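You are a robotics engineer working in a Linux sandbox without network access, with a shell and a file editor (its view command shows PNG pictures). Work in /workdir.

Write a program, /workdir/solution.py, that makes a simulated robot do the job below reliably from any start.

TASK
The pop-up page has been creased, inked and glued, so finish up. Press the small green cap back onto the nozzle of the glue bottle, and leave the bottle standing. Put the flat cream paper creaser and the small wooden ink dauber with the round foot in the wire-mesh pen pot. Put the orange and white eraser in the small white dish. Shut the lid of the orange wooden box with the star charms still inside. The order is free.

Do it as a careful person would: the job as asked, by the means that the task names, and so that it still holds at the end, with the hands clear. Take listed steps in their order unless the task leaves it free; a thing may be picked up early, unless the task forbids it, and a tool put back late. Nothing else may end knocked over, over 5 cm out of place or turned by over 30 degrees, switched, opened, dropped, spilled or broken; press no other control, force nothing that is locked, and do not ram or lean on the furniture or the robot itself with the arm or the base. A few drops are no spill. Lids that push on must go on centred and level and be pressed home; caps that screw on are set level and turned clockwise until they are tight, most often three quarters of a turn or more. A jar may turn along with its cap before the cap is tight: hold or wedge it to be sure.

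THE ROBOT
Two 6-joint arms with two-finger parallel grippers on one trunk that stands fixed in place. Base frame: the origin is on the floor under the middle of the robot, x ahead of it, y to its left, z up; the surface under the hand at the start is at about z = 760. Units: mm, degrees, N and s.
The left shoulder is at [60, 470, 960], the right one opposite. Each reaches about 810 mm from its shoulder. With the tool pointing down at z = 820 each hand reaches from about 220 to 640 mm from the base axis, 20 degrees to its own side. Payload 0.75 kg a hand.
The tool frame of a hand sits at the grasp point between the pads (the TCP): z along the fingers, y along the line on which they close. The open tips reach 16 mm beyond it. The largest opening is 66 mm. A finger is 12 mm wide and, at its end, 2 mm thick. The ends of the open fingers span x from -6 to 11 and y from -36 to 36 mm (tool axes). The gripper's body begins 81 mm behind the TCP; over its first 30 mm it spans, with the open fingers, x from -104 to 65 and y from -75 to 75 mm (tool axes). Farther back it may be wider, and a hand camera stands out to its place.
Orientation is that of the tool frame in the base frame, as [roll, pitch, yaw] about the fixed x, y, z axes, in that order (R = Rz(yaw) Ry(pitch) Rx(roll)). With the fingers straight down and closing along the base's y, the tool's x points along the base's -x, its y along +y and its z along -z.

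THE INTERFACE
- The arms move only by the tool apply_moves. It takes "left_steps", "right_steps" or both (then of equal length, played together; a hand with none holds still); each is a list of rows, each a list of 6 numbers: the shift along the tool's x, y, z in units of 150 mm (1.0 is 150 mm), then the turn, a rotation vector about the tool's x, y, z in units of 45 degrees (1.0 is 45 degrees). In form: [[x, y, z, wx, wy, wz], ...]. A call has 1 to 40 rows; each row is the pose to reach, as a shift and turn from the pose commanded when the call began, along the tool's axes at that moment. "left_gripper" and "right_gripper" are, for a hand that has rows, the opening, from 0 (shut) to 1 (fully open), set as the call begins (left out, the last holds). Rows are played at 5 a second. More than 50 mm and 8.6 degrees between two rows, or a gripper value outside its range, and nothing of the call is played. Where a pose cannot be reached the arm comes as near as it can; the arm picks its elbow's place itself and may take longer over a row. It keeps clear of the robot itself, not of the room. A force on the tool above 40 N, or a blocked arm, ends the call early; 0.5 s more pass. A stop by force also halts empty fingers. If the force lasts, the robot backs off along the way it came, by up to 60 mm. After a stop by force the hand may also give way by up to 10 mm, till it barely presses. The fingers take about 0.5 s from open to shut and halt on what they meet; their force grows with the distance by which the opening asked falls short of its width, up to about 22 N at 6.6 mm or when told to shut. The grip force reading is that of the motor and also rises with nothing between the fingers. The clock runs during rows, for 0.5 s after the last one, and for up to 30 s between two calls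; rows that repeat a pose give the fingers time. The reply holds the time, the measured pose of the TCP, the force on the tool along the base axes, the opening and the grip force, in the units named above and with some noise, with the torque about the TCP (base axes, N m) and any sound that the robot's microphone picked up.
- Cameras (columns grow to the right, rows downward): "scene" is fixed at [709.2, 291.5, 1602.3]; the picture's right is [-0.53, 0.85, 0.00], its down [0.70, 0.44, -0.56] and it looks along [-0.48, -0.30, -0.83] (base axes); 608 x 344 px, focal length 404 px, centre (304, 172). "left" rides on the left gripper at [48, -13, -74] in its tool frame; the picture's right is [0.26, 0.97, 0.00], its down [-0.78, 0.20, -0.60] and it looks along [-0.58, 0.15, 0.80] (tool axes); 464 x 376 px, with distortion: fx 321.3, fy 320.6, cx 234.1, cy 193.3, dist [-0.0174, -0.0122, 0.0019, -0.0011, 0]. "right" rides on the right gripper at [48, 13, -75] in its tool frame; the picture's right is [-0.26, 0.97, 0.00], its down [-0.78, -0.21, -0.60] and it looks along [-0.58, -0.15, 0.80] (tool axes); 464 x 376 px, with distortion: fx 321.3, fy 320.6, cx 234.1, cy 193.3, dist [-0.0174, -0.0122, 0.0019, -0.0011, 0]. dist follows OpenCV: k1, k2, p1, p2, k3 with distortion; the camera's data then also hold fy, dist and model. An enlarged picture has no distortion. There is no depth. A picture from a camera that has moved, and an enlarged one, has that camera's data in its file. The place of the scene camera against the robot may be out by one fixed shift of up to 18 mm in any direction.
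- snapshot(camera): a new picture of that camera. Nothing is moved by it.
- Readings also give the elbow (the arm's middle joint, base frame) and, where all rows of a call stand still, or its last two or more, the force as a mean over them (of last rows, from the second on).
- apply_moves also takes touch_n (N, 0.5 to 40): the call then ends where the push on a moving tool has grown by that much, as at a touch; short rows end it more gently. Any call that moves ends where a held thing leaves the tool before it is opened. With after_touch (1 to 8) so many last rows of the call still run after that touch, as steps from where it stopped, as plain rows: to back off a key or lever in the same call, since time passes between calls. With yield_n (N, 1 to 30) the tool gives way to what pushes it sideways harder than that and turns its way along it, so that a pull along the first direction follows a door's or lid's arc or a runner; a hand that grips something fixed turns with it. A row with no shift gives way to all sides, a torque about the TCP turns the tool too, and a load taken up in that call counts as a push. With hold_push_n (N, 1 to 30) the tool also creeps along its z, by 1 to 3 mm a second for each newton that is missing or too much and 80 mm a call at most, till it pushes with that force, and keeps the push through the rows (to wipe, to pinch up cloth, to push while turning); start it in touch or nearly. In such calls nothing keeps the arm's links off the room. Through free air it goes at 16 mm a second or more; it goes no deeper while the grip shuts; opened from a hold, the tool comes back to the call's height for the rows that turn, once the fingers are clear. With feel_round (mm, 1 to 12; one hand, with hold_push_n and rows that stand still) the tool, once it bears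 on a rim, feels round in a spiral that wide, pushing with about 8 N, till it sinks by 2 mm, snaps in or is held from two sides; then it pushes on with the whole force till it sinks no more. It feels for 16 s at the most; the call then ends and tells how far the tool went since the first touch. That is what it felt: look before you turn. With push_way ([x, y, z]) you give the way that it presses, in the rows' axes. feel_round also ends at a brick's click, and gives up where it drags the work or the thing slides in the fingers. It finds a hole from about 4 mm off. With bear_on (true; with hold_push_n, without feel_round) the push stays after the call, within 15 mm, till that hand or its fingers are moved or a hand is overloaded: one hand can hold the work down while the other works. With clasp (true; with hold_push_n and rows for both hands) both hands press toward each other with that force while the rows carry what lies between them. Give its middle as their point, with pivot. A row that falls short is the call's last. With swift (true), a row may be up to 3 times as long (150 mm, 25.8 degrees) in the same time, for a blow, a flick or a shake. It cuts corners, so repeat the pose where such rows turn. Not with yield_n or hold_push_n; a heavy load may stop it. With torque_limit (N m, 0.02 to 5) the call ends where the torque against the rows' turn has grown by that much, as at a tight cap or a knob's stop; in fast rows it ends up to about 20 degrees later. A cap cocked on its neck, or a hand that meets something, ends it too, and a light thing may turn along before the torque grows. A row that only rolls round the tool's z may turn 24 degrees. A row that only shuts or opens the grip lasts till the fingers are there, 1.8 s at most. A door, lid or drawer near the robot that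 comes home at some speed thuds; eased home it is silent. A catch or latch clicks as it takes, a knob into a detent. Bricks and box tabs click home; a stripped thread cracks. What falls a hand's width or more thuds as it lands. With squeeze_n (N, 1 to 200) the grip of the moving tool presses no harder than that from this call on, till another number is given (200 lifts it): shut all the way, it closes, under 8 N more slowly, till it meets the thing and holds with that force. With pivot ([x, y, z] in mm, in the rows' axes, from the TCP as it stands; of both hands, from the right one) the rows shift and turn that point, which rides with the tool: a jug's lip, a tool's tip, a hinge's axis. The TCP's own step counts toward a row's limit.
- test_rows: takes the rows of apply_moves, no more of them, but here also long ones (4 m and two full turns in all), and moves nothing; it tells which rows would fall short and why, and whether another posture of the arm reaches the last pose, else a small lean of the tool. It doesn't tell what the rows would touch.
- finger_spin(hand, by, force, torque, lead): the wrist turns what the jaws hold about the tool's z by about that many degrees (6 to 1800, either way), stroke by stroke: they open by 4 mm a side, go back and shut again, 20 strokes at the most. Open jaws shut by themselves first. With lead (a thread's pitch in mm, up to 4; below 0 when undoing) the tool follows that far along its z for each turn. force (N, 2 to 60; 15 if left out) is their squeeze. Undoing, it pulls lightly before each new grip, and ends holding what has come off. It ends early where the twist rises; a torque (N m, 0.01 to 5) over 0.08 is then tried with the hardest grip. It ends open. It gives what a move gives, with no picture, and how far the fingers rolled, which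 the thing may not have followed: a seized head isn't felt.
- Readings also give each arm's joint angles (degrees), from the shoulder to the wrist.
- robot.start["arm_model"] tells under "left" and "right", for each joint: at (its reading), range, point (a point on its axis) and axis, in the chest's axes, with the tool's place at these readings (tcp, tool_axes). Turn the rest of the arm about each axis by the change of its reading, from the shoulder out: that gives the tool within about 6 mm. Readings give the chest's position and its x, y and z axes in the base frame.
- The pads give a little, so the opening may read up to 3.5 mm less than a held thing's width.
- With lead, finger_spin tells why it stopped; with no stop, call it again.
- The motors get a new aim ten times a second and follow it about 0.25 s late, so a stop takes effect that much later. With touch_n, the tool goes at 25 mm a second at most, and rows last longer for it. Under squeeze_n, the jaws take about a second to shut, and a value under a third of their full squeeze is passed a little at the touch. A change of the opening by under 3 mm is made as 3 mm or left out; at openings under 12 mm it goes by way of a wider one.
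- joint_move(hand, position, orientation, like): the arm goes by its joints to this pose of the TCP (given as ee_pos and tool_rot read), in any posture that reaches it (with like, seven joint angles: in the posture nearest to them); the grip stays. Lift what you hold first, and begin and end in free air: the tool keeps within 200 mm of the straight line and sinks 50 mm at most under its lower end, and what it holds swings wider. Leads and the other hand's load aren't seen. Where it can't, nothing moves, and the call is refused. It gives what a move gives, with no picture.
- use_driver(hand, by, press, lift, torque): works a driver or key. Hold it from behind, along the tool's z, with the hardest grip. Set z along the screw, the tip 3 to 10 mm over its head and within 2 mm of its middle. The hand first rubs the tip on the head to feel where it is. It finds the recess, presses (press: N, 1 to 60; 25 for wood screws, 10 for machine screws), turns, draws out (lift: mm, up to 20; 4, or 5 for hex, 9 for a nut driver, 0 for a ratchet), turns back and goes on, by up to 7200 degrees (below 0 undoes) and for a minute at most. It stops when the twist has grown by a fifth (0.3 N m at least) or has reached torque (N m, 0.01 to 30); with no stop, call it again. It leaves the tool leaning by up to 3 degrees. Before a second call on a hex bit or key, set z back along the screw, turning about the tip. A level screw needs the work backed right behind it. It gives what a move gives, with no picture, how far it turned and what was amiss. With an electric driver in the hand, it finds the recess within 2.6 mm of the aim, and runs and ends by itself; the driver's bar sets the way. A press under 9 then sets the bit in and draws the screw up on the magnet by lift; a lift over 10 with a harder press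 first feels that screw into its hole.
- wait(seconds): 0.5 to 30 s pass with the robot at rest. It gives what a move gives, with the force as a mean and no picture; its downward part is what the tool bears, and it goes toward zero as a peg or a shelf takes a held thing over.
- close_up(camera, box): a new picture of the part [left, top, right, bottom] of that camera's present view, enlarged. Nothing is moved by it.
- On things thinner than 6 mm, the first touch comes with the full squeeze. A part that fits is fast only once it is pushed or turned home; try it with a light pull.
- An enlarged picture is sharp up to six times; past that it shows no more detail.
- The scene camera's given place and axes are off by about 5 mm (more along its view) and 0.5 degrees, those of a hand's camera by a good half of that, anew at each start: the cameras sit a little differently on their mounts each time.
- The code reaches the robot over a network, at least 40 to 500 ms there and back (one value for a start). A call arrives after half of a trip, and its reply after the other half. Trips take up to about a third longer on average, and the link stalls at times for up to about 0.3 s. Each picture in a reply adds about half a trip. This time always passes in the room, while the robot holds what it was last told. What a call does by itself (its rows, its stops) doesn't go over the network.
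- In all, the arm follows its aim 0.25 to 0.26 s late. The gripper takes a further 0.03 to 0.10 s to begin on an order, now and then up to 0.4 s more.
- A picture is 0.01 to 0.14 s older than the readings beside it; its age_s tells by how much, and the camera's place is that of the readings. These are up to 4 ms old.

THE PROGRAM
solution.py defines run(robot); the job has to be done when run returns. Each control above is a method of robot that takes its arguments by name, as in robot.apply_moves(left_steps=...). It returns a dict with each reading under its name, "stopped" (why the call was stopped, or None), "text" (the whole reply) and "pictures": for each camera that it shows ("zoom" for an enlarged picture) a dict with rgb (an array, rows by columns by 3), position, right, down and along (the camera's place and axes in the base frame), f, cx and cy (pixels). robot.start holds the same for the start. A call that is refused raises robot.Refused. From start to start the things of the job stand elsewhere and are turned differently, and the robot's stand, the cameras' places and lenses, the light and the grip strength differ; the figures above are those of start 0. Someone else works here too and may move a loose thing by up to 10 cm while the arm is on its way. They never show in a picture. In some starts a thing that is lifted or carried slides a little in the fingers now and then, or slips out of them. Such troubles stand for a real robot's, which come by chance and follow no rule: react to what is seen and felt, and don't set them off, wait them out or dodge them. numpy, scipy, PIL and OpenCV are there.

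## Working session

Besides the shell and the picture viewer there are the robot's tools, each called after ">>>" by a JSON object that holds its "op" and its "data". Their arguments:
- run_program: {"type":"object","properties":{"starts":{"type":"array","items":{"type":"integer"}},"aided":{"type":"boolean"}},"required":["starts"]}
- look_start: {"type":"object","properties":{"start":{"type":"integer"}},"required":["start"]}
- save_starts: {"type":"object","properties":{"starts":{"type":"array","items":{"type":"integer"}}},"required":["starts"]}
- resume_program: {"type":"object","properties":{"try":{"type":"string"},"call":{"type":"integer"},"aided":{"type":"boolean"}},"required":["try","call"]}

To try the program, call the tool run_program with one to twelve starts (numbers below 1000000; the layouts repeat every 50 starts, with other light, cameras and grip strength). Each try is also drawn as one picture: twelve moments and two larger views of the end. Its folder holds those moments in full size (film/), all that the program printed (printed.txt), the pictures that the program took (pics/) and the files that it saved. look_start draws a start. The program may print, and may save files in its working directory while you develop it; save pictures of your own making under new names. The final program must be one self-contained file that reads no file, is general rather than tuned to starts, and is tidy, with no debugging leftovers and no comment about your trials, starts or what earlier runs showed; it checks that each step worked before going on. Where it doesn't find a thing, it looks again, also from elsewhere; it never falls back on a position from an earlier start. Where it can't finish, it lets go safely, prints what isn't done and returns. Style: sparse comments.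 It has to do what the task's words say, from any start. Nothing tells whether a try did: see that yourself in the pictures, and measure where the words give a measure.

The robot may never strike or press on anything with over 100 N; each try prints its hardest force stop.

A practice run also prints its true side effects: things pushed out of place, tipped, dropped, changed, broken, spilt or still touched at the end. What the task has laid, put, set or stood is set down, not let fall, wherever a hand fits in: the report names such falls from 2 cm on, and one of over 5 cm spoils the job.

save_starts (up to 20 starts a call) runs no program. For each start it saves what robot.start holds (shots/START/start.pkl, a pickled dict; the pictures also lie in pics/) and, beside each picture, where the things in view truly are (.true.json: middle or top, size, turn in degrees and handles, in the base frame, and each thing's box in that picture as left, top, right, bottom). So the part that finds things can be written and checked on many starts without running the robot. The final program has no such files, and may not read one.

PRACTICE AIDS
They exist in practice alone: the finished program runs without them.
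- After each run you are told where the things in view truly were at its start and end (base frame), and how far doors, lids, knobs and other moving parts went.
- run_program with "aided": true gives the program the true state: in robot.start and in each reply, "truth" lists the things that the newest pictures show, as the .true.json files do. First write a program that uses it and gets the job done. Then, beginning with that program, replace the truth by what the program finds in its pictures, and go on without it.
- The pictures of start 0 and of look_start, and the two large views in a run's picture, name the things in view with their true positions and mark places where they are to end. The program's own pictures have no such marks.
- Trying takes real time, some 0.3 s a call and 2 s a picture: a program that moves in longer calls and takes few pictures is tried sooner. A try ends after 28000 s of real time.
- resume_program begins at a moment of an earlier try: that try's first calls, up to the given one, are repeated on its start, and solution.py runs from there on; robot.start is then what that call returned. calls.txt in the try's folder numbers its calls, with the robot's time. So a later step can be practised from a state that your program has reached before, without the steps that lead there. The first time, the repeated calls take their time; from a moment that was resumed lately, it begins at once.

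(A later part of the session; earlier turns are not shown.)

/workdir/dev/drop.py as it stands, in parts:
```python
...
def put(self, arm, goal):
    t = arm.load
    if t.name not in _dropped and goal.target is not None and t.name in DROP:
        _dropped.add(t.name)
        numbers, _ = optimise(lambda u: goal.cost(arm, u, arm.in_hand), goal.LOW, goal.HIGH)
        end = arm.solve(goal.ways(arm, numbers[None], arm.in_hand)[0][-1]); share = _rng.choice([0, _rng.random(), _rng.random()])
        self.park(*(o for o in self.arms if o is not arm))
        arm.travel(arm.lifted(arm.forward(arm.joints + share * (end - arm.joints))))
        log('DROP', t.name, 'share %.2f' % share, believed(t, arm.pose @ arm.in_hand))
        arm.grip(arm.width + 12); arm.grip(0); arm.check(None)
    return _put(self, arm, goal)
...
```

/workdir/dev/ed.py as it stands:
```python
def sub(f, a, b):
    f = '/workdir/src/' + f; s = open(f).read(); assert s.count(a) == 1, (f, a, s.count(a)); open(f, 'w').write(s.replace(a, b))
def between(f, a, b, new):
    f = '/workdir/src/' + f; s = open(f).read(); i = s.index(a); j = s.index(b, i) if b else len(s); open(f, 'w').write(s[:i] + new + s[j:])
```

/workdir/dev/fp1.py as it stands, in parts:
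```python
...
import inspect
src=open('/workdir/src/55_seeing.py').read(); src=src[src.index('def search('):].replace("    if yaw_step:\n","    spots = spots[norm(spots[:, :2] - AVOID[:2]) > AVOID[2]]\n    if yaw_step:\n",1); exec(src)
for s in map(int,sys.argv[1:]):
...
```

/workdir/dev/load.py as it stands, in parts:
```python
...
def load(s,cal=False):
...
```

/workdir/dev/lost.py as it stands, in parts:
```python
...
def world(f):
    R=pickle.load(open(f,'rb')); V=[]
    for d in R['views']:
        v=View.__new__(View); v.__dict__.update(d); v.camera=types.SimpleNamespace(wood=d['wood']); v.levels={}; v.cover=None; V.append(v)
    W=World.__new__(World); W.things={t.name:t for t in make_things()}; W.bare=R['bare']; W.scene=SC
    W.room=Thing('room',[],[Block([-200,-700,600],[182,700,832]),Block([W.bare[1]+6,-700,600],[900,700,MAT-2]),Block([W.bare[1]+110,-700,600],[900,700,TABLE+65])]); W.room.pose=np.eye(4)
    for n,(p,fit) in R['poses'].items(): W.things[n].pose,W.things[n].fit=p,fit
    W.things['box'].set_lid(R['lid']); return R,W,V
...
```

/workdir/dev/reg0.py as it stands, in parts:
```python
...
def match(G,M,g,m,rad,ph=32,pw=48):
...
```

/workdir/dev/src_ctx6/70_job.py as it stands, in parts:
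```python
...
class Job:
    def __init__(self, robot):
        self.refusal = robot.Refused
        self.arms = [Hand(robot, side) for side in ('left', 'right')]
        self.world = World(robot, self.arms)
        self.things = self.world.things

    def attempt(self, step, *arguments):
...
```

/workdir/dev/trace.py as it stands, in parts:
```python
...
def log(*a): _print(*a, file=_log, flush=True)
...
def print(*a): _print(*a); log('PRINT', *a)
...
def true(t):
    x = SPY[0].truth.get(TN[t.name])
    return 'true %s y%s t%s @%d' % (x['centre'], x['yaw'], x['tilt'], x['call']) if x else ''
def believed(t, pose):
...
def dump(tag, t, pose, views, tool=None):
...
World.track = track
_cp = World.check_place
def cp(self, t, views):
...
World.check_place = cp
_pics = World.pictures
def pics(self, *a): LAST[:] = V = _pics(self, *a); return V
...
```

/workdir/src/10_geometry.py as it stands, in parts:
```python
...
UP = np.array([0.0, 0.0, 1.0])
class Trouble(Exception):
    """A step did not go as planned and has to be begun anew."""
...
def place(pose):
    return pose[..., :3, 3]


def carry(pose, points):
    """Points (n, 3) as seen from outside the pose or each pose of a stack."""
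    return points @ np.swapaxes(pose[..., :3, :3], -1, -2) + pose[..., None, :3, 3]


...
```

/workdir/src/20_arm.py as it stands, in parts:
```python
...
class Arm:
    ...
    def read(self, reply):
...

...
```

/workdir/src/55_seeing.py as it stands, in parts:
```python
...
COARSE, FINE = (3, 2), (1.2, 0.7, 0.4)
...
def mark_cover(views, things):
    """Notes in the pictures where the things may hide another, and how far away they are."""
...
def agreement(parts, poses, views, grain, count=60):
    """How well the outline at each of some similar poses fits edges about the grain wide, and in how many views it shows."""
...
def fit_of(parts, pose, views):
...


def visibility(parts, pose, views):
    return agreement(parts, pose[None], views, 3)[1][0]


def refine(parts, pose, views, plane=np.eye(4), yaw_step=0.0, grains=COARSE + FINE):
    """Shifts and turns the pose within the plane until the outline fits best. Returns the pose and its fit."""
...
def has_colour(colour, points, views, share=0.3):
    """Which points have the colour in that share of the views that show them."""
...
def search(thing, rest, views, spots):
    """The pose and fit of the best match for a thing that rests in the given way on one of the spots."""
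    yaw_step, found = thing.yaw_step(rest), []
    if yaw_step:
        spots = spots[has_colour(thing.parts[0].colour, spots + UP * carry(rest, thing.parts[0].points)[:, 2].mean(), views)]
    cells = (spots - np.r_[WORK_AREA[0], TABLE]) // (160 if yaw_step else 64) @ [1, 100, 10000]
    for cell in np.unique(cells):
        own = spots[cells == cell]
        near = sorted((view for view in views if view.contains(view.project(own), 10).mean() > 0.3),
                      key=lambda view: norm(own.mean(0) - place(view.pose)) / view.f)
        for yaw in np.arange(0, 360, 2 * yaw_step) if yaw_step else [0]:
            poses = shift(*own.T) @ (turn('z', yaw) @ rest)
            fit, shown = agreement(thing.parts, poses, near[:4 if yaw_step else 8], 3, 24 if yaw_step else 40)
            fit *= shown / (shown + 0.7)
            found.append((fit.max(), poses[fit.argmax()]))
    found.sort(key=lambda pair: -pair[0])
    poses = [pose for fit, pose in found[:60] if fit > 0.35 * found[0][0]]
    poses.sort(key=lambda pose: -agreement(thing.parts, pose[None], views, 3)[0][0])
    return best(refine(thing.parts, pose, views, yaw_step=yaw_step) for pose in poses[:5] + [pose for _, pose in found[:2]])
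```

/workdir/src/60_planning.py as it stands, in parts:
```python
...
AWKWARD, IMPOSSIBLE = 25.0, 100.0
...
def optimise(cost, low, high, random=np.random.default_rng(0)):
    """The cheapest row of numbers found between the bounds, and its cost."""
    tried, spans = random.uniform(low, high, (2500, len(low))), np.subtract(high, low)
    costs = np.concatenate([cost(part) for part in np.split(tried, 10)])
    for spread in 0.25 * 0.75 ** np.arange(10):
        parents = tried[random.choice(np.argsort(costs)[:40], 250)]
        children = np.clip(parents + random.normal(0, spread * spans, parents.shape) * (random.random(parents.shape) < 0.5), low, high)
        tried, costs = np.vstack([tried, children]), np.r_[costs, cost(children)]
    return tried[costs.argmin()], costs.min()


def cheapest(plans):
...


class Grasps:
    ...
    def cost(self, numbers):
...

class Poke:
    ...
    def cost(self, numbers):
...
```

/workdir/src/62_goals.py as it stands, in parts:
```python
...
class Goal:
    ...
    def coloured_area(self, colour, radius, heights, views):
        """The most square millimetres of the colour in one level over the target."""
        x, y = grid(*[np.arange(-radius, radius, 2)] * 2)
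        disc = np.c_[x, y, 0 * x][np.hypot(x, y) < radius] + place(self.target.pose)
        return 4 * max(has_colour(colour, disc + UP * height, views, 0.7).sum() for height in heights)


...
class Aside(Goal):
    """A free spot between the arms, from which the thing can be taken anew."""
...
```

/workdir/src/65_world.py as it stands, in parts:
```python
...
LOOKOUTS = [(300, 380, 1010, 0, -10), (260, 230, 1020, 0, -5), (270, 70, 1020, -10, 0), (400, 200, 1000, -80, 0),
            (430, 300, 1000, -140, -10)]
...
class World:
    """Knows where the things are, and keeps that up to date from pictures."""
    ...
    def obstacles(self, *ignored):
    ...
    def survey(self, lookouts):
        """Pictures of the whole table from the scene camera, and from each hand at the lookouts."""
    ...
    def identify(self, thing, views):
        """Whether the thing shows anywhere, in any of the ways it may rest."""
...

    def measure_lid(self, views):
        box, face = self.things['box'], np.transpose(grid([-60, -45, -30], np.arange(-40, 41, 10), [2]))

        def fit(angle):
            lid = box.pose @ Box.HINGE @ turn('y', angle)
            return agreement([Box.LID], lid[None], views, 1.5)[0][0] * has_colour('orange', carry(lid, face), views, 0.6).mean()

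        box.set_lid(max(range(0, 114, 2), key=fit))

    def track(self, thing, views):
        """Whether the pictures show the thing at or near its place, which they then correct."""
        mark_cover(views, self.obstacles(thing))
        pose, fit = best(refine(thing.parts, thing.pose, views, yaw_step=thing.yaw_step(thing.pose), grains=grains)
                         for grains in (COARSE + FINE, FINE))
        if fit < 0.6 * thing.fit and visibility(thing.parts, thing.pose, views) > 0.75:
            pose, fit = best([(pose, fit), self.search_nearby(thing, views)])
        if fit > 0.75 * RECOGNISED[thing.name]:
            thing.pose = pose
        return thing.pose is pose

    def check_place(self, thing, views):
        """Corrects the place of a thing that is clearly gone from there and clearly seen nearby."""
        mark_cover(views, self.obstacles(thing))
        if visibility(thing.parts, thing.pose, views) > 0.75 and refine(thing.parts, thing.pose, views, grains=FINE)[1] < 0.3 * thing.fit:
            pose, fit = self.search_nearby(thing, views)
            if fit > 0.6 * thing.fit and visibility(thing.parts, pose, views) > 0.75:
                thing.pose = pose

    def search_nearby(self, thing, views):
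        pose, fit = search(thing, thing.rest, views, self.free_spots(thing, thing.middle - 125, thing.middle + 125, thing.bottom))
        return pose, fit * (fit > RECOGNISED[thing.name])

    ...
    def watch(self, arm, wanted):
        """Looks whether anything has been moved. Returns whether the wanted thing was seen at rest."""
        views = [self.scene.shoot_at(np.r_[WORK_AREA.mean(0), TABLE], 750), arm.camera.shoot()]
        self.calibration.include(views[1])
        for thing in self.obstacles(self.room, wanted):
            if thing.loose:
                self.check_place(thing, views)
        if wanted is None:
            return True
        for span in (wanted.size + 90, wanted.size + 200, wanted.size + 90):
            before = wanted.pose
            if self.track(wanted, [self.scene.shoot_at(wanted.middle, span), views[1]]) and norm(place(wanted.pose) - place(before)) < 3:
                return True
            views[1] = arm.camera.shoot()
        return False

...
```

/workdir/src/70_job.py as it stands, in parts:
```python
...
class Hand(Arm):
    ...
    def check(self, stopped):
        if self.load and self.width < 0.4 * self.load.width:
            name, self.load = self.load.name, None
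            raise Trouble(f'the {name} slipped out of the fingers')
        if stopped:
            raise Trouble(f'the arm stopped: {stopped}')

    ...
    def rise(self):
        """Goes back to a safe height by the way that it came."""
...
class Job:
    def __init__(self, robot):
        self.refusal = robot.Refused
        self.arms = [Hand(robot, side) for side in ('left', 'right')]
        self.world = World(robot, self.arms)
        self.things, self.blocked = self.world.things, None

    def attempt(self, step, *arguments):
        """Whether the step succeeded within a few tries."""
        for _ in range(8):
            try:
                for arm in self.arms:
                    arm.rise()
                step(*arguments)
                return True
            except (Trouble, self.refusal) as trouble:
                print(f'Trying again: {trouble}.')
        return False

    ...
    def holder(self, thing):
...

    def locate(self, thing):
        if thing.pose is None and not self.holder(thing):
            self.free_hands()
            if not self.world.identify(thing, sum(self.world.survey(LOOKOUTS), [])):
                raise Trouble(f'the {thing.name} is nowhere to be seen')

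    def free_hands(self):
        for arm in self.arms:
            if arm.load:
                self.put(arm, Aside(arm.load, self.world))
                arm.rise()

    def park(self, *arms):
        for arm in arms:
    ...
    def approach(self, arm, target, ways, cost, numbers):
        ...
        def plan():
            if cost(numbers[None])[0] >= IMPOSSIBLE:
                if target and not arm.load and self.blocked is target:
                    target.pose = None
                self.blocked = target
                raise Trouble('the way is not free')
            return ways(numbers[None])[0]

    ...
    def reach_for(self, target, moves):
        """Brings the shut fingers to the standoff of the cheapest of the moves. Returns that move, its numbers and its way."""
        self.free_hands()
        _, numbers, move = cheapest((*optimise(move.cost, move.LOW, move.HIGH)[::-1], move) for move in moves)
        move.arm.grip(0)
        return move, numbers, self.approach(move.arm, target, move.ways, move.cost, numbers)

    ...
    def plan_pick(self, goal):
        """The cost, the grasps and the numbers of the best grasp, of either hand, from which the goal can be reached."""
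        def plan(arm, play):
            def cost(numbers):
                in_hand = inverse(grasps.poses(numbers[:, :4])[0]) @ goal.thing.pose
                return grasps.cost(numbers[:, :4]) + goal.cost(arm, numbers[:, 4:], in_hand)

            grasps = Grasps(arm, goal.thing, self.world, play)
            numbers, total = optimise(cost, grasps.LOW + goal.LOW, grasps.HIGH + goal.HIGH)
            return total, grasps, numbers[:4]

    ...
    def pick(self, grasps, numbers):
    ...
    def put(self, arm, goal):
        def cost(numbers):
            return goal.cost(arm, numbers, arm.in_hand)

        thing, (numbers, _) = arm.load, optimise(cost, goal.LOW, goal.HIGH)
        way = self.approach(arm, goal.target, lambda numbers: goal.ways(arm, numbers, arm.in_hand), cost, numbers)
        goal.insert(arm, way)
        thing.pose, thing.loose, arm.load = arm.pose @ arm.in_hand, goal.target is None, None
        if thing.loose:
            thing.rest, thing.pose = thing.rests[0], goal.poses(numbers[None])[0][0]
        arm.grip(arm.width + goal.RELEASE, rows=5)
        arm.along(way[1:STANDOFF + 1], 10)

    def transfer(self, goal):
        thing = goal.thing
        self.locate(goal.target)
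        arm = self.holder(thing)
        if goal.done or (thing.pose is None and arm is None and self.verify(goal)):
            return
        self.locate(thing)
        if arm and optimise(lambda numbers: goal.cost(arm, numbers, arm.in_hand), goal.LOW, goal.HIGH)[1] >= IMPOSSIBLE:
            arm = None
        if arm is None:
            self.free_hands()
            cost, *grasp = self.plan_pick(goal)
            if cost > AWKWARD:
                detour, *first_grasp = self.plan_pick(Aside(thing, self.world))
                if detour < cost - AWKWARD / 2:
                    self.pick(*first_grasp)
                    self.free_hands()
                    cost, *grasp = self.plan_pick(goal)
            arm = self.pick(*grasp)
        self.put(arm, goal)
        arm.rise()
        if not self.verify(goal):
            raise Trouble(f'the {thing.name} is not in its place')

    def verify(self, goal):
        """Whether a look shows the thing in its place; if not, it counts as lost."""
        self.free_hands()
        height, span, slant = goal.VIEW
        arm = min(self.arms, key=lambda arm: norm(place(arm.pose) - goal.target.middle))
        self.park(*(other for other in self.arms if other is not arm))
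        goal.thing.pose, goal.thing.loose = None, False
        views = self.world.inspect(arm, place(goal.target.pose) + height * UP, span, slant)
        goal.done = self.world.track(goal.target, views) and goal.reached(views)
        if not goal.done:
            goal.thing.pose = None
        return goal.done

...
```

View /workdir/dev/m.png

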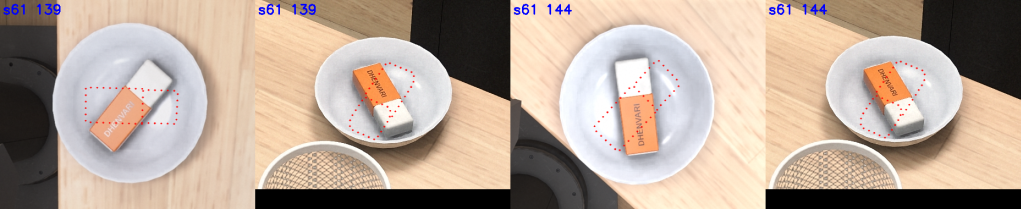

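```bash
cd /workdir && python3 - <<'E'
exec(open('dev/ed.py').read())
sub('62_goals.py', '''"""The most square millimetres of the colour in one level over the target."""''', '''"""The most square millimetres of the colour that one view shows in one level over the target."""''')
sub('62_goals.py', "has_colour(colour, disc + UP * height, views, 0.7).sum() for height in heights)", "has_colour(colour, disc + UP * height, [view], 0.7).sum() for height in heights for view in views)")
sub('55_seeing.py', """    if yaw_step:
        spots = spots[has_colour(thing.parts[0].colour, spots + UP * carry(rest, thing.parts[0].points)[:, 2].mean(), views)]
""", """    if yaw_step:
        middles = np.array_split(spots + UP * carry(rest, thing.parts[0].points)[:, 2].mean(), len(spots) // 20000 + 1)
        spots = spots[np.concatenate([has_colour(thing.parts[0].colour, part, views) for part in middles])]
""")
sub('70_job.py', "if self.load and self.width < 0.4 * self.load.width:", "if self.load and self.width < 2.5:")
sub('70_job.py', """                if target and not arm.load and self.blocked is target:
                    target.pose = None
                self.blocked = target
""", "")
sub('70_job.py', "        self.things, self.blocked = self.world.things, None\n", "        self.things = self.world.things\n")
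sub('70_job.py', "print(f'Trying again: {trouble}.')", "print(f'Setback: {trouble}.')")
between('70_job.py', "    def locate(", "    def free_hands", '''    def locate(self, thing):
        if thing.pose is None and not self.holder(thing):
            self.free_hands()
            if not self.world.look_for(thing):
                raise Trouble(f'the {thing.name} is nowhere to be seen')

    def require_way(self, thing, cost):
        """Where there seems to be no way to a thing, it or its neighbours may have been misjudged."""
        if cost >= IMPOSSIBLE:
            self.world.look_for(thing)
            raise Trouble(f'there is no free way to the {thing.name}')

''')
sub('70_job.py', """        _, numbers, move = cheapest((*optimise(move.cost, move.LOW, move.HIGH)[::-1], move) for move in moves)
""", """        cost, numbers, move = cheapest((*optimise(move.cost, move.LOW, move.HIGH), move) for move in moves)
        self.require_way(target, cost)
""")
sub('60_planning.py', '"""The cheapest row of numbers found between the bounds, and its cost."""', '"""The lowest cost found between the bounds, and its row of numbers."""')
sub('60_planning.py', "return tried[costs.argmin()], costs.min()", "return costs.min(), tried[costs.argmin()]")
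sub('70_job.py', "numbers, total = optimise(cost, grasps.LOW", "total, numbers = optimise(cost, grasps.LOW")
sub('70_job.py', "thing, (numbers, _) = arm.load, optimise(cost, goal.LOW, goal.HIGH)", "thing, (_, numbers) = arm.load, optimise(cost, goal.LOW, goal.HIGH)")
between('70_job.py', "    def transfer(", "    def verify(", '''    def take(self, goal):
        """Picks the goal's thing up, by way of a free spot if it lies awkwardly. Returns the arm that holds it."""
        self.free_hands()
        cost, *grasp = self.plan_pick(goal)
        if cost > AWKWARD:
            detour, *first_grasp = self.plan_pick(Aside(goal.thing, self.world))
            if detour < min(cost - AWKWARD / 2, IMPOSSIBLE):
                self.pick(*first_grasp)
                self.free_hands()
                cost, *grasp = self.plan_pick(goal)
        self.require_way(goal.thing, cost)
        return self.pick(*grasp)

    def transfer(self, goal):
        thing = goal.thing
        self.locate(goal.target)
        arm = self.holder(thing)
        if goal.done or (thing.pose is None and arm is None and self.verify(goal)):
            return
        self.locate(thing)
        if arm is None or optimise(lambda numbers: goal.cost(arm, numbers, arm.in_hand), goal.LOW, goal.HIGH)[0] >= IMPOSSIBLE:
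            arm = self.take(goal)
        self.put(arm, goal)
        arm.rise()
        if not self.verify(goal):
            raise Trouble(f'the {thing.name} is not in its place')

''')
sub('65_world.py', "    def measure_lid(", '''    def look_for(self, wanted):
        """Whether a new look over the whole table, with empty hands, shows the thing."""
        views = sum(self.survey(LOOKOUTS), [])
        self.check_places(views, wanted)
        return self.identify(wanted, views)

    def measure_lid(''')
between('65_world.py', "    def check_place(", "    def search_nearby", '''    def check_places(self, views, ignored):
        """Corrects the place of each loose thing that is clearly gone from there and clearly seen nearby."""
        for thing in self.obstacles(self.room, ignored):
            mark_cover(views, self.obstacles(thing))
            if (thing.loose and in_sight(thing, thing.pose, views)
                    and refine(thing.parts, thing.pose, views, grains=FINE)[1] < 0.3 * thing.fit):
                pose, fit = self.search_nearby(thing, views)
                if fit > 0.6 * thing.fit and in_sight(thing, pose, views):
                    thing.pose = pose

''')
sub('65_world.py', """        for thing in self.obstacles(self.room, wanted):
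            if thing.loose:
                self.check_place(thing, views)
""", "        self.check_places(views, wanted)\n")
sub('65_world.py', "visibility(thing.parts, thing.pose, views) > 0.75:", "in_sight(thing, thing.pose, views):")
sub('55_seeing.py', """def visibility(parts, pose, views):
    return agreement(parts, pose[None], views, 3)[1][0]
""", """def in_sight(thing, pose, views):
    return agreement(thing.parts, pose[None], views, 3)[1][0] > 0.75
""")
s=open('dev/trace.py').read()
i=s.index("_cp = World.check_place"); j=s.index("_pics = World.pictures")
s=s[:i]+'''_cp = World.check_places
def cp(self, views, ignored):
    P = {t: t.pose for t in self.things.values()}; _cp(self, views, ignored)
    for t, p in P.items():
        if t.pose is not p: log('   RELOCATED', t.name, place(t.pose) - place(p), 'fit %.2f/%.2f' % (fit_of(t.parts, t.pose, views), t.fit), 'call', SPY[0].n, believed(t, t.pose), true(t)); dump('moved', t, t.pose, views)
World.check_places = cp
'''+s[j:]
s=s.replace("self.width < 0.4 * self.load.width","self.width < 2.5")
open('dev/trace.py','w').write(s)
s=open('dev/drop.py').read().replace("numbers, _ = optimise","_, numbers = optimise"); open('dev/drop.py','w').write(s)
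E
grep -n "optimise(" src/*.py | cut -c1-150; dev/build.sh dev/trace.py; export OMP_NUM_THREADS=1; python3 dev/t1.py | tail -3; python3 dev/lost.py runs/024_start27/lost_creaser.pkl runs/024_start0/lost_cap.pkl
python3 - <<'E'
import re,glob,collections
F=collections.defaultdict(list)
for f in glob.glob('/workdir/runs/02[2-5]*/trace.txt'):
    seen=set()
    for l in open(f):
        m=re.match(r'identify (\w+) (\w+) .*? (0\.\d\d) ',l)
        if m and m.group(1) not in seen: seen.add(m.group(1)); F[m.group(1)].append(float(m.group(3)))
for k,v in F.items(): print(k,len(v),sorted(v)[:4])
E
```

```text
src/60_planning.py:117:def optimise(cost, low, high, random=np.random.default_rng(0)):
src/70_job.py:140:        cost, numbers, move = cheapest((*optimise(move.cost, move.LOW, move.HIGH), move) for move in moves)
src/70_job.py:169:            total, numbers = optimise(cost, grasps.LOW + goal.LOW, grasps.HIGH + goal.HIGH)
src/70_job.py:200:        thing, (_, numbers) = arm.load, optimise(cost, goal.LOW, goal.HIGH)
src/70_job.py:229:        if arm is None or optimise(lambda numbers: goal.cost(arm, numbers, arm.in_hand), goal.LOW, goal.HIGH)[0] >= IMPOSSIBLE:
eraser True [ 299.4 -125.1  766. ] 0.43 6.7s
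cap True [457.6 -30.3 770.2] 0.47 5.3s
True 0.4744968362754683
27/creaser True [443.  117.6 770.4] t6 0.71 true [442.0, 123.0, 770.0] t6 | false 0.16 [504. -11. 774.] 14s cost 6 o20 [-24.4  -8.5   0.    0.5]
0/cap True [ 330.  -150.9  765.5] t96 0.62 true [324.0, -147.0, 766.0] t96 | false 0.09 [ 613. -118.  774.] 5s cost 6 o20 [-61.9 -39.3  -0.    0.5]
cap 32 [0.32, 0.36, 0.39, 0.4]
bottle 32 [0.33, 0.34, 0.35, 0.35]
dauber 32 [0.32, 0.34, 0.36, 0.36]
pot 32 [0.5, 0.5, 0.52, 0.53]
dish 32 [0.62, 0.64, 0.64, 0.67]
eraser 32 [0.46, 0.46, 0.46, 0.47]
creaser 32 [0.67, 0.67, 0.69, 0.75]
box 32 [0.41, 0.43, 0.43, 0.45]
```

>>> {"op": "run_program", "data": {"starts": [56,62,63,64,65,66,67,68], "aided": true}}

```text
start 56: the program ran to its end; ended at 467 s after 267 calls; force stops 0; side effects: none; picture: runs/026_start56/film.png
truly, at the start (base frame, mm): eraser middle [330.0, -155.0, 766.0], turned -148.0 degrees; trinket dish middle [359.0, 30.0, 773.0], turned 179.0 degrees; glue bottle middle [492.0, -126.0, 845.0], turned -161.0 degrees; ink dauber middle [374.0, 175.0, 795.0], turned 86.0 degrees; pen pot middle [488.0, 48.0, 809.0], turned -98.0 degrees; trinket box lid middle [530.0, -230.0, 821.0], turned to 110.0 degrees (shut 0.0, open 110.0); bone folder middle [295.0, 224.0, 763.0], turned 83.0 degrees; wooden trinket box middle [480.0, -230.0, 774.0], turned -90.0 degrees; star charm middle [472.0, -202.0, 765.0], turned -81.0 degrees; star charm middle [473.0, -260.0, 765.0], turned -41.0 degrees; star charm middle [489.0, -231.0, 765.0], turned -61.0 degrees; glue cap middle [500.0, -30.0, 771.0], turned -90.0 degrees; kelp sticker middle [593.0, -154.0, 774.0], its own corners [[579.0, -125.0, 774.0], [579.0, -182.0, 774.0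], [607.0, -182.0, 774.0], [607.0, -125.0, 774.0]], 100% lying open; sailing boat chipboard shape middle [598.0, 33.0, 775.0], turned -90.0 degrees; seahorse chipboard shape middle [610.0, 99.0, 775.0], turned -90.0 degrees; fair winds sticker middle [626.0, -154.0, 774.0], its own corners [[614.0, -125.0, 774.0], [614.0, -182.0, 774.0], [638.0, -182.0, 774.0], [638.0, -125.0, 774.0]], 100% lying open
truly, at the end (base frame, mm): eraser middle [359.0, 30.0, 771.0], turned -121.0 degrees; trinket dish middle [359.0, 30.0, 773.0], turned 179.0 degrees; glue bottle middle [492.0, -126.0, 845.0], turned -160.0 degrees; ink dauber middle [505.0, 35.0, 800.0], turned -35.0 degrees; pen pot middle [488.0, 49.0, 809.0], turned -98.0 degrees; trinket box lid middle [479.0, -230.0, 791.0], turned to -0.0 degrees (shut 0.0, open 110.0); bone folder middle [496.0, 47.0, 826.0], turned -32.0 degrees
truly, parts that move: trinket box lid turns from 0 (shut) to 110 (open) degrees: 110 at the start, -0 to 110 on the way, -0 at the end; journal cover turns from 0 (shut) to 190 (open) degrees: -0 at the start, -0 to -0 on the way, -0 at the end; first journal insert turns from 0 (shut) to 180 (open) degrees: -0 at the start, -0 to -0 on the way, -0 at the end; second journal insert turns from 0 (shut) to 175 (open) degrees: -0 at the start, -0 to -0 on the way, -0 at the end; third journal insert turns from 0 (shut) to 160 (open) degrees: -0 at the start, -0 to -0 on the way, -0 at the end; stapler arm turns from 0 (shut) to 7 (open) degrees: -0 at the start, -0 to -0 on the way, -0 at the end
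All done.

start 62: the program ran to its end; ended at 486 s after 265 calls; force stops 0; side effects: none; picture: runs/026_start62/film.png
truly, at the start (base frame, mm): eraser middle [334.0, -170.0, 766.0], turned -123.0 degrees; trinket dish middle [369.0, -27.0, 773.0], turned 98.0 degrees; glue bottle middle [421.0, -129.0, 845.0], turned 74.0 degrees; ink dauber middle [458.0, 229.0, 795.0], turned -86.0 degrees; pen pot middle [432.0, 113.0, 809.0], turned -123.0 degrees; trinket box lid middle [480.0, -280.0, 821.0], turned to 110.0 degrees (shut 0.0, open 110.0); bone folder middle [256.0, 40.0, 763.0], turned -89.0 degrees; star charm middle [422.0, -252.0, 765.0], turned -81.0 degrees; wooden trinket box middle [430.0, -280.0, 774.0], turned -90.0 degrees; star charm middle [439.0, -281.0, 765.0], turned -61.0 degrees; star charm middle [423.0, -310.0, 765.0], turned -41.0 degrees; glue cap middle [450.0, -80.0, 771.0], turned -90.0 degrees; kelp sticker middle [543.0, -204.0, 774.0], its own corners [[529.0, -175.0, 774.0], [529.0, -232.0, 774.0], [557.0, -232.0, 774.0], [557.0, -175.0, 774.0]], 100% lying open; fair winds sticker middle [576.0, -204.0, 774.0], its own corners [[564.0, -175.0, 774.0], [564.0, -232.0, 774.0], [588.0, -232.0, 774.0], [588.0, -175.0, 774.0]], 100% lying open; sailing boat chipboard shape middle [548.0, -17.0, 775.0], turned -90.0 degrees; seahorse chipboard shape middle [560.0, 49.0, 775.0], turned -90.0 degrees
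truly, at the end (base frame, mm): eraser middle [370.0, -26.0, 771.0], turned -94.0 degrees; trinket dish middle [370.0, -26.0, 773.0], turned 98.0 degrees; glue bottle middle [421.0, -129.0, 845.0], turned 74.0 degrees; ink dauber middle [432.0, 136.0, 800.0], turned -123.0 degrees; pen pot middle [431.0, 114.0, 809.0], turned -123.0 degrees; trinket box lid middle [430.0, -280.0, 791.0], turned to -0.0 degrees (shut 0.0, open 110.0); bone folder middle [430.0, 122.0, 826.0], turned 91.0 degrees; wooden trinket box middle [430.0, -280.0, 774.0], turned -90.0 degrees; glue cap middle [421.0, -129.0, 922.0], turned 14.0 degrees
truly, parts that move: trinket box lid turns from 0 (shut) to 110 (open) degrees: 110 at the start, -0 to 110 on the way, -0 at the end; journal cover turns from 0 (shut) to 190 (open) degrees: -0 at the start, -0 to -0 on the way, -0 at the end; first journal insert turns from 0 (shut) to 180 (open) degrees: -0 at the start, -0 to -0 on the way, -0 at the end; second journal insert turns from 0 (shut) to 175 (open) degrees: -0 at the start, -0 to -0 on the way, -0 at the end; third journal insert turns from 0 (shut) to 160 (open) degrees: -0 at the start, -0 to -0 on the way, -0 at the end
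All done.

start 63: the program ran to its end; ended at 572 s after 330 calls; force stops 0; side effects: none; picture: runs/026_start63/film.png
truly, at the start (base frame, mm): eraser middle [313.0, -75.0, 766.0], turned 164.0 degrees; trinket dish middle [273.0, 97.0, 773.0], turned -173.0 degrees; glue bottle middle [451.0, -87.0, 845.0], turned -15.0 degrees; ink dauber middle [468.0, 276.0, 795.0], turned 92.0 degrees; pen pot middle [437.0, 90.0, 809.0], turned -44.0 degrees; trinket box lid middle [480.0, -230.0, 821.0], turned to 110.0 degrees (shut 0.0, open 110.0); bone folder middle [320.0, 312.0, 763.0], turned -109.0 degrees; star charm middle [422.0, -202.0, 765.0], turned -81.0 degrees; wooden trinket box middle [430.0, -230.0, 774.0], turned -90.0 degrees; star charm middle [439.0, -231.0, 765.0], turned -61.0 degrees; glue cap middle [450.0, -30.0, 771.0], turned -90.0 degrees; star charm middle [423.0, -260.0, 765.0], turned -41.0 degrees; sailing boat chipboard shape middle [548.0, 33.0, 775.0], turned -90.0 degrees; seahorse chipboard shape middle [560.0, 99.0, 775.0], turned -90.0 degrees; lighthouse chipboard shape middle [562.0, 70.0, 775.0], turned -90.0 degrees; kelp sticker middle [543.0, -154.0, 774.0], its own corners [[529.0, -125.0, 774.0], [529.0, -182.0, 774.0], [557.0, -182.0, 774.0], [557.0, -125.0, 774.0]], 100% lying open
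truly, at the end (base frame, mm): eraser middle [273.0, 97.0, 771.0], turned 67.0 degrees; trinket dish middle [273.0, 97.0, 773.0], turned -173.0 degrees; glue bottle middle [451.0, -87.0, 845.0], turned -15.0 degrees; ink dauber middle [434.0, 95.0, 799.0], turned -61.0 degrees; pen pot middle [437.0, 90.0, 809.0], turned -44.0 degrees; trinket box lid middle [429.0, -230.0, 791.0], turned to -0.0 degrees (shut 0.0, open 110.0); bone folder middle [435.0, 73.0, 828.0], turned -154.0 degrees; wooden trinket box middle [429.0, -230.0, 774.0], turned -90.0 degrees
truly, parts that move: trinket box lid turns from 0 (shut) to 110 (open) degrees: 110 at the start, -0 to 110 on the way, -0 at the end; journal cover turns from 0 (shut) to 190 (open) degrees: -0 at the start, -0 to -0 on the way, -0 at the end; first journal insert turns from 0 (shut) to 180 (open) degrees: -0 at the start, -0 to -0 on the way, -0 at the end; second journal insert turns from 0 (shut) to 175 (open) degrees: -0 at the start, -0 to -0 on the way, -0 at the end; third journal insert turns from 0 (shut) to 160 (open) degrees: -0 at the start, -0 to -0 on the way, -0 at the end; stapler arm turns from 0 (shut) to 7 (open) degrees: -0 at the start, -0 to -0 on the way, -0 at the end
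Setback: the hand came down beside its aim.
Setback: the hand came down beside its aim.
Setback: the hand came down beside its aim.
Setback: the hand came down beside its aim.
All done.

start 64: the program ran to its end; ended at 445 s after 288 calls; force stops 0; side effects: none; picture: runs/026_start64/film.png
truly, at the start (base frame, mm): eraser middle [299.0, -173.0, 766.0], turned 19.0 degrees; trinket dish middle [281.0, -22.0, 773.0], turned -116.0 degrees; glue bottle middle [419.0, -188.0, 845.0], turned 179.0 degrees; ink dauber middle [473.0, 145.0, 795.0], turned -20.0 degrees; pen pot middle [448.0, 34.0, 809.0], turned 82.0 degrees; trinket box lid middle [480.0, -280.0, 821.0], turned to 110.0 degrees (shut 0.0, open 110.0); bone folder middle [354.0, 142.0, 763.0], turned 101.0 degrees; glue cap middle [450.0, -80.0, 771.0], turned -90.0 degrees; star charm middle [422.0, -252.0, 765.0], turned -81.0 degrees; wooden trinket box middle [430.0, -280.0, 774.0], turned -90.0 degrees; star charm middle [439.0, -281.0, 765.0], turned -61.0 degrees; sailing boat chipboard shape middle [548.0, -17.0, 775.0], turned -90.0 degrees; star charm middle [423.0, -310.0, 765.0], turned -41.0 degrees; seahorse chipboard shape middle [560.0, 49.0, 775.0], turned -90.0 degrees; lighthouse chipboard shape middle [562.0, 20.0, 775.0], turned -90.0 degrees; kelp chipboard shape middle [550.0, -60.0, 775.0], turned -90.0 degrees
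truly, at the end (base frame, mm): eraser middle [282.0, -23.0, 771.0], turned 66.0 degrees; trinket dish middle [281.0, -22.0, 773.0], turned -116.0 degrees; glue bottle middle [419.0, -188.0, 845.0], turned 179.0 degrees; ink dauber middle [464.0, 20.0, 800.0], turned 95.0 degrees; pen pot middle [447.0, 35.0, 809.0], turned 81.0 degrees; trinket box lid middle [429.0, -280.0, 791.0], turned to -0.0 degrees (shut 0.0, open 110.0); bone folder middle [454.0, 31.0, 826.0], turned -37.0 degrees; glue cap middle [419.0, -188.0, 922.0], turned -112.0 degrees; wooden trinket box middle [429.0, -280.0, 774.0], turned -90.0 degrees
truly, parts that move: trinket box lid turns from 0 (shut) to 110 (open) degrees: 110 at the start, -0 to 110 on the way, -0 at the end; journal cover turns from 0 (shut) to 190 (open) degrees: -0 at the start, -0 to -0 on the way, -0 at the end; first journal insert turns from 0 (shut) to 180 (open) degrees: -0 at the start, -0 to -0 on the way, -0 at the end; second journal insert turns from 0 (shut) to 175 (open) degrees: -0 at the start, -0 to -0 on the way, -0 at the end; third journal insert turns from 0 (shut) to 160 (open) degrees: -0 at the start, -0 to -0 on the way, -0 at the end
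Setback: the hand came down beside its aim.
All done.

start 65: the program ran to its end; ended at 493 s after 302 calls; force stops 0; side effects: none; picture: runs/026_start65/film.png
truly, at the start (base frame, mm): eraser middle [318.0, -80.0, 766.0], turned 130.0 degrees; trinket dish middle [295.0, 58.0, 773.0], turned 31.0 degrees; glue bottle middle [438.0, -81.0, 845.0], turned 76.0 degrees; ink dauber middle [409.0, 318.0, 795.0], turned -84.0 degrees; pen pot middle [453.0, 147.0, 809.0], turned 3.0 degrees; trinket box lid middle [480.0, -180.0, 821.0], turned to 110.0 degrees (shut 0.0, open 110.0); bone folder middle [302.0, 345.0, 763.0], turned -129.0 degrees; star charm middle [422.0, -152.0, 765.0], turned -81.0 degrees; wooden trinket box middle [430.0, -180.0, 774.0], turned -90.0 degrees; star charm middle [439.0, -181.0, 765.0], turned -61.0 degrees; star charm middle [423.0, -210.0, 765.0], turned -41.0 degrees; glue cap middle [450.0, 20.0, 771.0], turned -90.0 degrees; kelp sticker middle [543.0, -104.0, 774.0], its own corners [[529.0, -75.0, 774.0], [529.0, -132.0, 774.0], [557.0, -132.0, 774.0], [557.0, -75.0, 774.0]], 100% lying open; fair winds sticker middle [576.0, -104.0, 774.0], its own corners [[564.0, -75.0, 774.0], [564.0, -132.0, 774.0], [588.0, -132.0, 774.0], [588.0, -75.0, 774.0]], 100% lying open; starfish sticker middle [571.0, -42.0, 774.0], its own corners [[551.0, -16.0, 774.0], [551.0, -68.0, 774.0], [601.0, -68.0, 774.0], [601.0, -16.0, 774.0]], 100% lying open; kelp chipboard shape middle [550.0, 39.0, 775.0], turned -90.0 degrees
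truly, at the end (base frame, mm): eraser middle [295.0, 58.0, 771.0], turned -133.0 degrees; trinket dish middle [295.0, 58.0, 773.0], turned 31.0 degrees; glue bottle middle [438.0, -81.0, 845.0], turned 76.0 degrees; ink dauber middle [454.0, 145.0, 778.0], turned -97.0 degrees; pen pot middle [455.0, 144.0, 809.0], turned -7.0 degrees; trinket box lid middle [430.0, -180.0, 791.0], turned to -0.0 degrees (shut 0.0, open 110.0); bone folder middle [482.0, 153.0, 838.0], turned 24.0 degrees
truly, parts that move: trinket box lid turns from 0 (shut) to 110 (open) degrees: 110 at the start, -0 to 110 on the way, -0 at the end; journal cover turns from 0 (shut) to 190 (open) degrees: -0 at the start, -0 to -0 on the way, -0 at the end; first journal insert turns from 0 (shut) to 180 (open) degrees: -0 at the start, -0 to -0 on the way, -0 at the end; second journal insert turns from 0 (shut) to 175 (open) degrees: -0 at the start, -0 to -0 on the way, -0 at the end; stapler arm turns from 0 (shut) to 7 (open) degrees: -0 at the start, -0 to -0 on the way, -0 at the end; third journal insert turns from 0 (shut) to 160 (open) degrees: -0 at the start, -0 to -0 on the way, -0 at the end
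Setback: the dauber slipped out of the fingers.
Setback: the fingers missed the creaser.
All done.

start 66: the program ran to its end; ended at 485 s after 295 calls; force stops 0; side effects: none; picture: runs/026_start66/film.png
truly, at the start (base frame, mm): eraser middle [368.0, -242.0, 766.0], turned 20.0 degrees; trinket dish middle [320.0, -123.0, 773.0], turned -179.0 degrees; glue bottle middle [484.0, -163.0, 845.0], turned 117.0 degrees; ink dauber middle [476.0, 122.0, 795.0], turned 9.0 degrees; pen pot middle [485.0, 4.0, 809.0], turned 45.0 degrees; trinket box lid middle [530.0, -280.0, 821.0], turned to 110.0 degrees (shut 0.0, open 110.0); bone folder middle [365.0, 157.0, 763.0], turned -44.0 degrees; glue cap middle [500.0, -80.0, 771.0], turned -90.0 degrees; star charm middle [472.0, -252.0, 765.0], turned -81.0 degrees; sailing boat chipboard shape middle [598.0, -17.0, 775.0], turned -90.0 degrees; wooden trinket box middle [480.0, -280.0, 774.0], turned -90.0 degrees; kelp chipboard shape middle [600.0, -61.0, 775.0], turned -90.0 degrees; seahorse chipboard shape middle [610.0, 49.0, 775.0], turned -90.0 degrees; star charm middle [473.0, -310.0, 765.0], turned -41.0 degrees; lighthouse chipboard shape middle [612.0, 20.0, 775.0], turned -90.0 degrees; star charm middle [488.0, -281.0, 765.0], turned -61.0 degrees
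truly, at the end (base frame, mm): eraser middle [321.0, -123.0, 771.0], turned 179.0 degrees; trinket dish middle [321.0, -123.0, 773.0], turned -178.0 degrees; glue bottle middle [484.0, -163.0, 845.0], turned 117.0 degrees; ink dauber middle [503.0, -5.0, 800.0], turned -55.0 degrees; pen pot middle [483.0, 4.0, 809.0], turned 46.0 degrees; trinket box lid middle [479.0, -280.0, 791.0], turned to -0.0 degrees (shut 0.0, open 110.0); bone folder middle [489.0, -2.0, 826.0], turned -30.0 degrees; glue cap middle [484.0, -163.0, 922.0], turned 169.0 degrees; wooden trinket box middle [479.0, -280.0, 774.0], turned -90.0 degrees
truly, parts that move: trinket box lid turns from 0 (shut) to 110 (open) degrees: 110 at the start, -0 to 110 on the way, -0 at the end; journal cover turns from 0 (shut) to 190 (open) degrees: -0 at the start, -0 to -0 on the way, -0 at the end; first journal insert turns from 0 (shut) to 180 (open) degrees: -0 at the start, -0 to -0 on the way, -0 at the end; second journal insert turns from 0 (shut) to 175 (open) degrees: -0 at the start, -0 to -0 on the way, -0 at the end; third journal insert turns from 0 (shut) to 160 (open) degrees: -0 at the start, -0 to -0 on the way, -0 at the end
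Setback: something has shifted.
Setback: the creaser is not in its place.
All done.

start 67: the program ran to its end; ended at 545 s after 266 calls; force stops 0; side effects: none; picture: runs/026_start67/film.png
truly, at the start (base frame, mm): eraser middle [328.0, -107.0, 766.0], turned -1.0 degrees; trinket dish middle [332.0, 14.0, 773.0], turned 76.0 degrees; glue bottle middle [474.0, -114.0, 845.0], turned -58.0 degrees; ink dauber middle [474.0, 286.0, 795.0], turned -18.0 degrees; pen pot middle [429.0, 158.0, 809.0], turned -99.0 degrees; trinket box lid middle [480.0, -230.0, 821.0], turned to 110.0 degrees (shut 0.0, open 110.0); bone folder middle [317.0, 254.0, 763.0], turned 85.0 degrees; star charm middle [422.0, -202.0, 765.0], turned -81.0 degrees; wooden trinket box middle [430.0, -230.0, 774.0], turned -90.0 degrees; star charm middle [439.0, -231.0, 765.0], turned -61.0 degrees; star charm middle [423.0, -260.0, 765.0], turned -41.0 degrees; glue cap middle [450.0, -30.0, 771.0], turned -90.0 degrees; kelp sticker middle [543.0, -154.0, 774.0], its own corners [[529.0, -125.0, 774.0], [529.0, -182.0, 774.0], [557.0, -182.0, 774.0], [557.0, -125.0, 774.0]], 100% lying open; seahorse chipboard shape middle [560.0, 99.0, 775.0], turned -90.0 degrees; sailing boat chipboard shape middle [548.0, 33.0, 775.0], turned -90.0 degrees; lighthouse chipboard shape middle [562.0, 70.0, 775.0], turned -90.0 degrees
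truly, at the end (base frame, mm): eraser middle [332.0, 14.0, 771.0], turned 2.0 degrees; trinket dish middle [332.0, 14.0, 773.0], turned 76.0 degrees; glue bottle middle [474.0, -114.0, 845.0], turned -58.0 degrees; ink dauber middle [420.0, 162.0, 799.0], turned 73.0 degrees; pen pot middle [429.0, 158.0, 809.0], turned -99.0 degrees; trinket box lid middle [429.0, -230.0, 791.0], turned to -0.0 degrees (shut 0.0, open 110.0); bone folder middle [435.0, 163.0, 828.0], turned 85.0 degrees; wooden trinket box middle [430.0, -230.0, 774.0], turned -90.0 degrees
truly, parts that move: trinket box lid turns from 0 (shut) to 110 (open) degrees: 110 at the start, -0 to 110 on the way, -0 at the end; journal cover turns from 0 (shut) to 190 (open) degrees: -0 at the start, -0 to -0 on the way, -0 at the end; first journal insert turns from 0 (shut) to 180 (open) degrees: -0 at the start, -0 to -0 on the way, -0 at the end; second journal insert turns from 0 (shut) to 175 (open) degrees: -0 at the start, -0 to -0 on the way, -0 at the end; third journal insert turns from 0 (shut) to 160 (open) degrees: -0 at the start, -0 to -0 on the way, -0 at the end; stapler arm turns from 0 (shut) to 7 (open) degrees: -0 at the start, -0 to -0 on the way, -0 at the end
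All done.

start 68: the program ran to its end; ended at 639 s after 330 calls; force stops 1, the hardest at 49 N; side effects: none; picture: runs/026_start68/film.png
truly, at the start (base frame, mm): eraser middle [308.0, -144.0, 766.0], turned -104.0 degrees; trinket dish middle [380.0, 169.0, 773.0], turned -127.0 degrees; glue bottle middle [503.0, -76.0, 845.0], turned 125.0 degrees; ink dauber middle [495.0, 222.0, 795.0], turned 127.0 degrees; pen pot middle [505.0, 130.0, 809.0], turned -90.0 degrees; trinket box lid middle [530.0, -180.0, 821.0], turned to 110.0 degrees (shut 0.0, open 110.0); bone folder middle [466.0, 314.0, 763.0], turned -165.0 degrees; star charm middle [472.0, -152.0, 765.0], turned -81.0 degrees; wooden trinket box middle [480.0, -180.0, 774.0], turned -90.0 degrees; star charm middle [473.0, -210.0, 765.0], turned -41.0 degrees; star charm middle [489.0, -181.0, 765.0], turned -61.0 degrees; sailing boat chipboard shape middle [598.0, 83.0, 775.0], turned -90.0 degrees; seahorse chipboard shape middle [610.0, 149.0, 775.0], turned -90.0 degrees; lighthouse chipboard shape middle [612.0, 120.0, 775.0], turned -90.0 degrees; kelp chipboard shape middle [600.0, 40.0, 775.0], turned -90.0 degrees; kelp sticker middle [593.0, -104.0, 774.0], its own corners [[579.0, -75.0, 774.0], [579.0, -132.0, 774.0], [607.0, -132.0, 774.0], [607.0, -75.0, 774.0]], 100% lying open
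truly, at the end (base frame, mm): eraser middle [381.0, 169.0, 771.0], turned -117.0 degrees; trinket dish middle [380.0, 169.0, 773.0], turned -126.0 degrees; glue bottle middle [503.0, -76.0, 845.0], turned 125.0 degrees; ink dauber middle [521.0, 132.0, 799.0], turned 166.0 degrees; pen pot middle [505.0, 130.0, 809.0], turned -89.0 degrees; trinket box lid middle [479.0, -180.0, 791.0], turned to -0.0 degrees (shut 0.0, open 110.0); bone folder middle [508.0, 138.0, 828.0], turned 28.0 degrees
truly, parts that move: trinket box lid turns from 0 (shut) to 110 (open) degrees: 110 at the start, -0 to 110 on the way, -0 at the end; journal cover turns from 0 (shut) to 190 (open) degrees: -0 at the start, -0 to -0 on the way, -0 at the end; first journal insert turns from 0 (shut) to 180 (open) degrees: -0 at the start, -0 to -0 on the way, -0 at the end; second journal insert turns from 0 (shut) to 175 (open) degrees: -0 at the start, -0 to -0 on the way, -0 at the end; third journal insert turns from 0 (shut) to 160 (open) degrees: -0 at the start, -0 to -0 on the way, -0 at the end; stapler arm turns from 0 (shut) to 7 (open) degrees: -0 at the start, -0 to -0 on the way, -0 at the end
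Setback: the eraser is not where it was.
All done.
```

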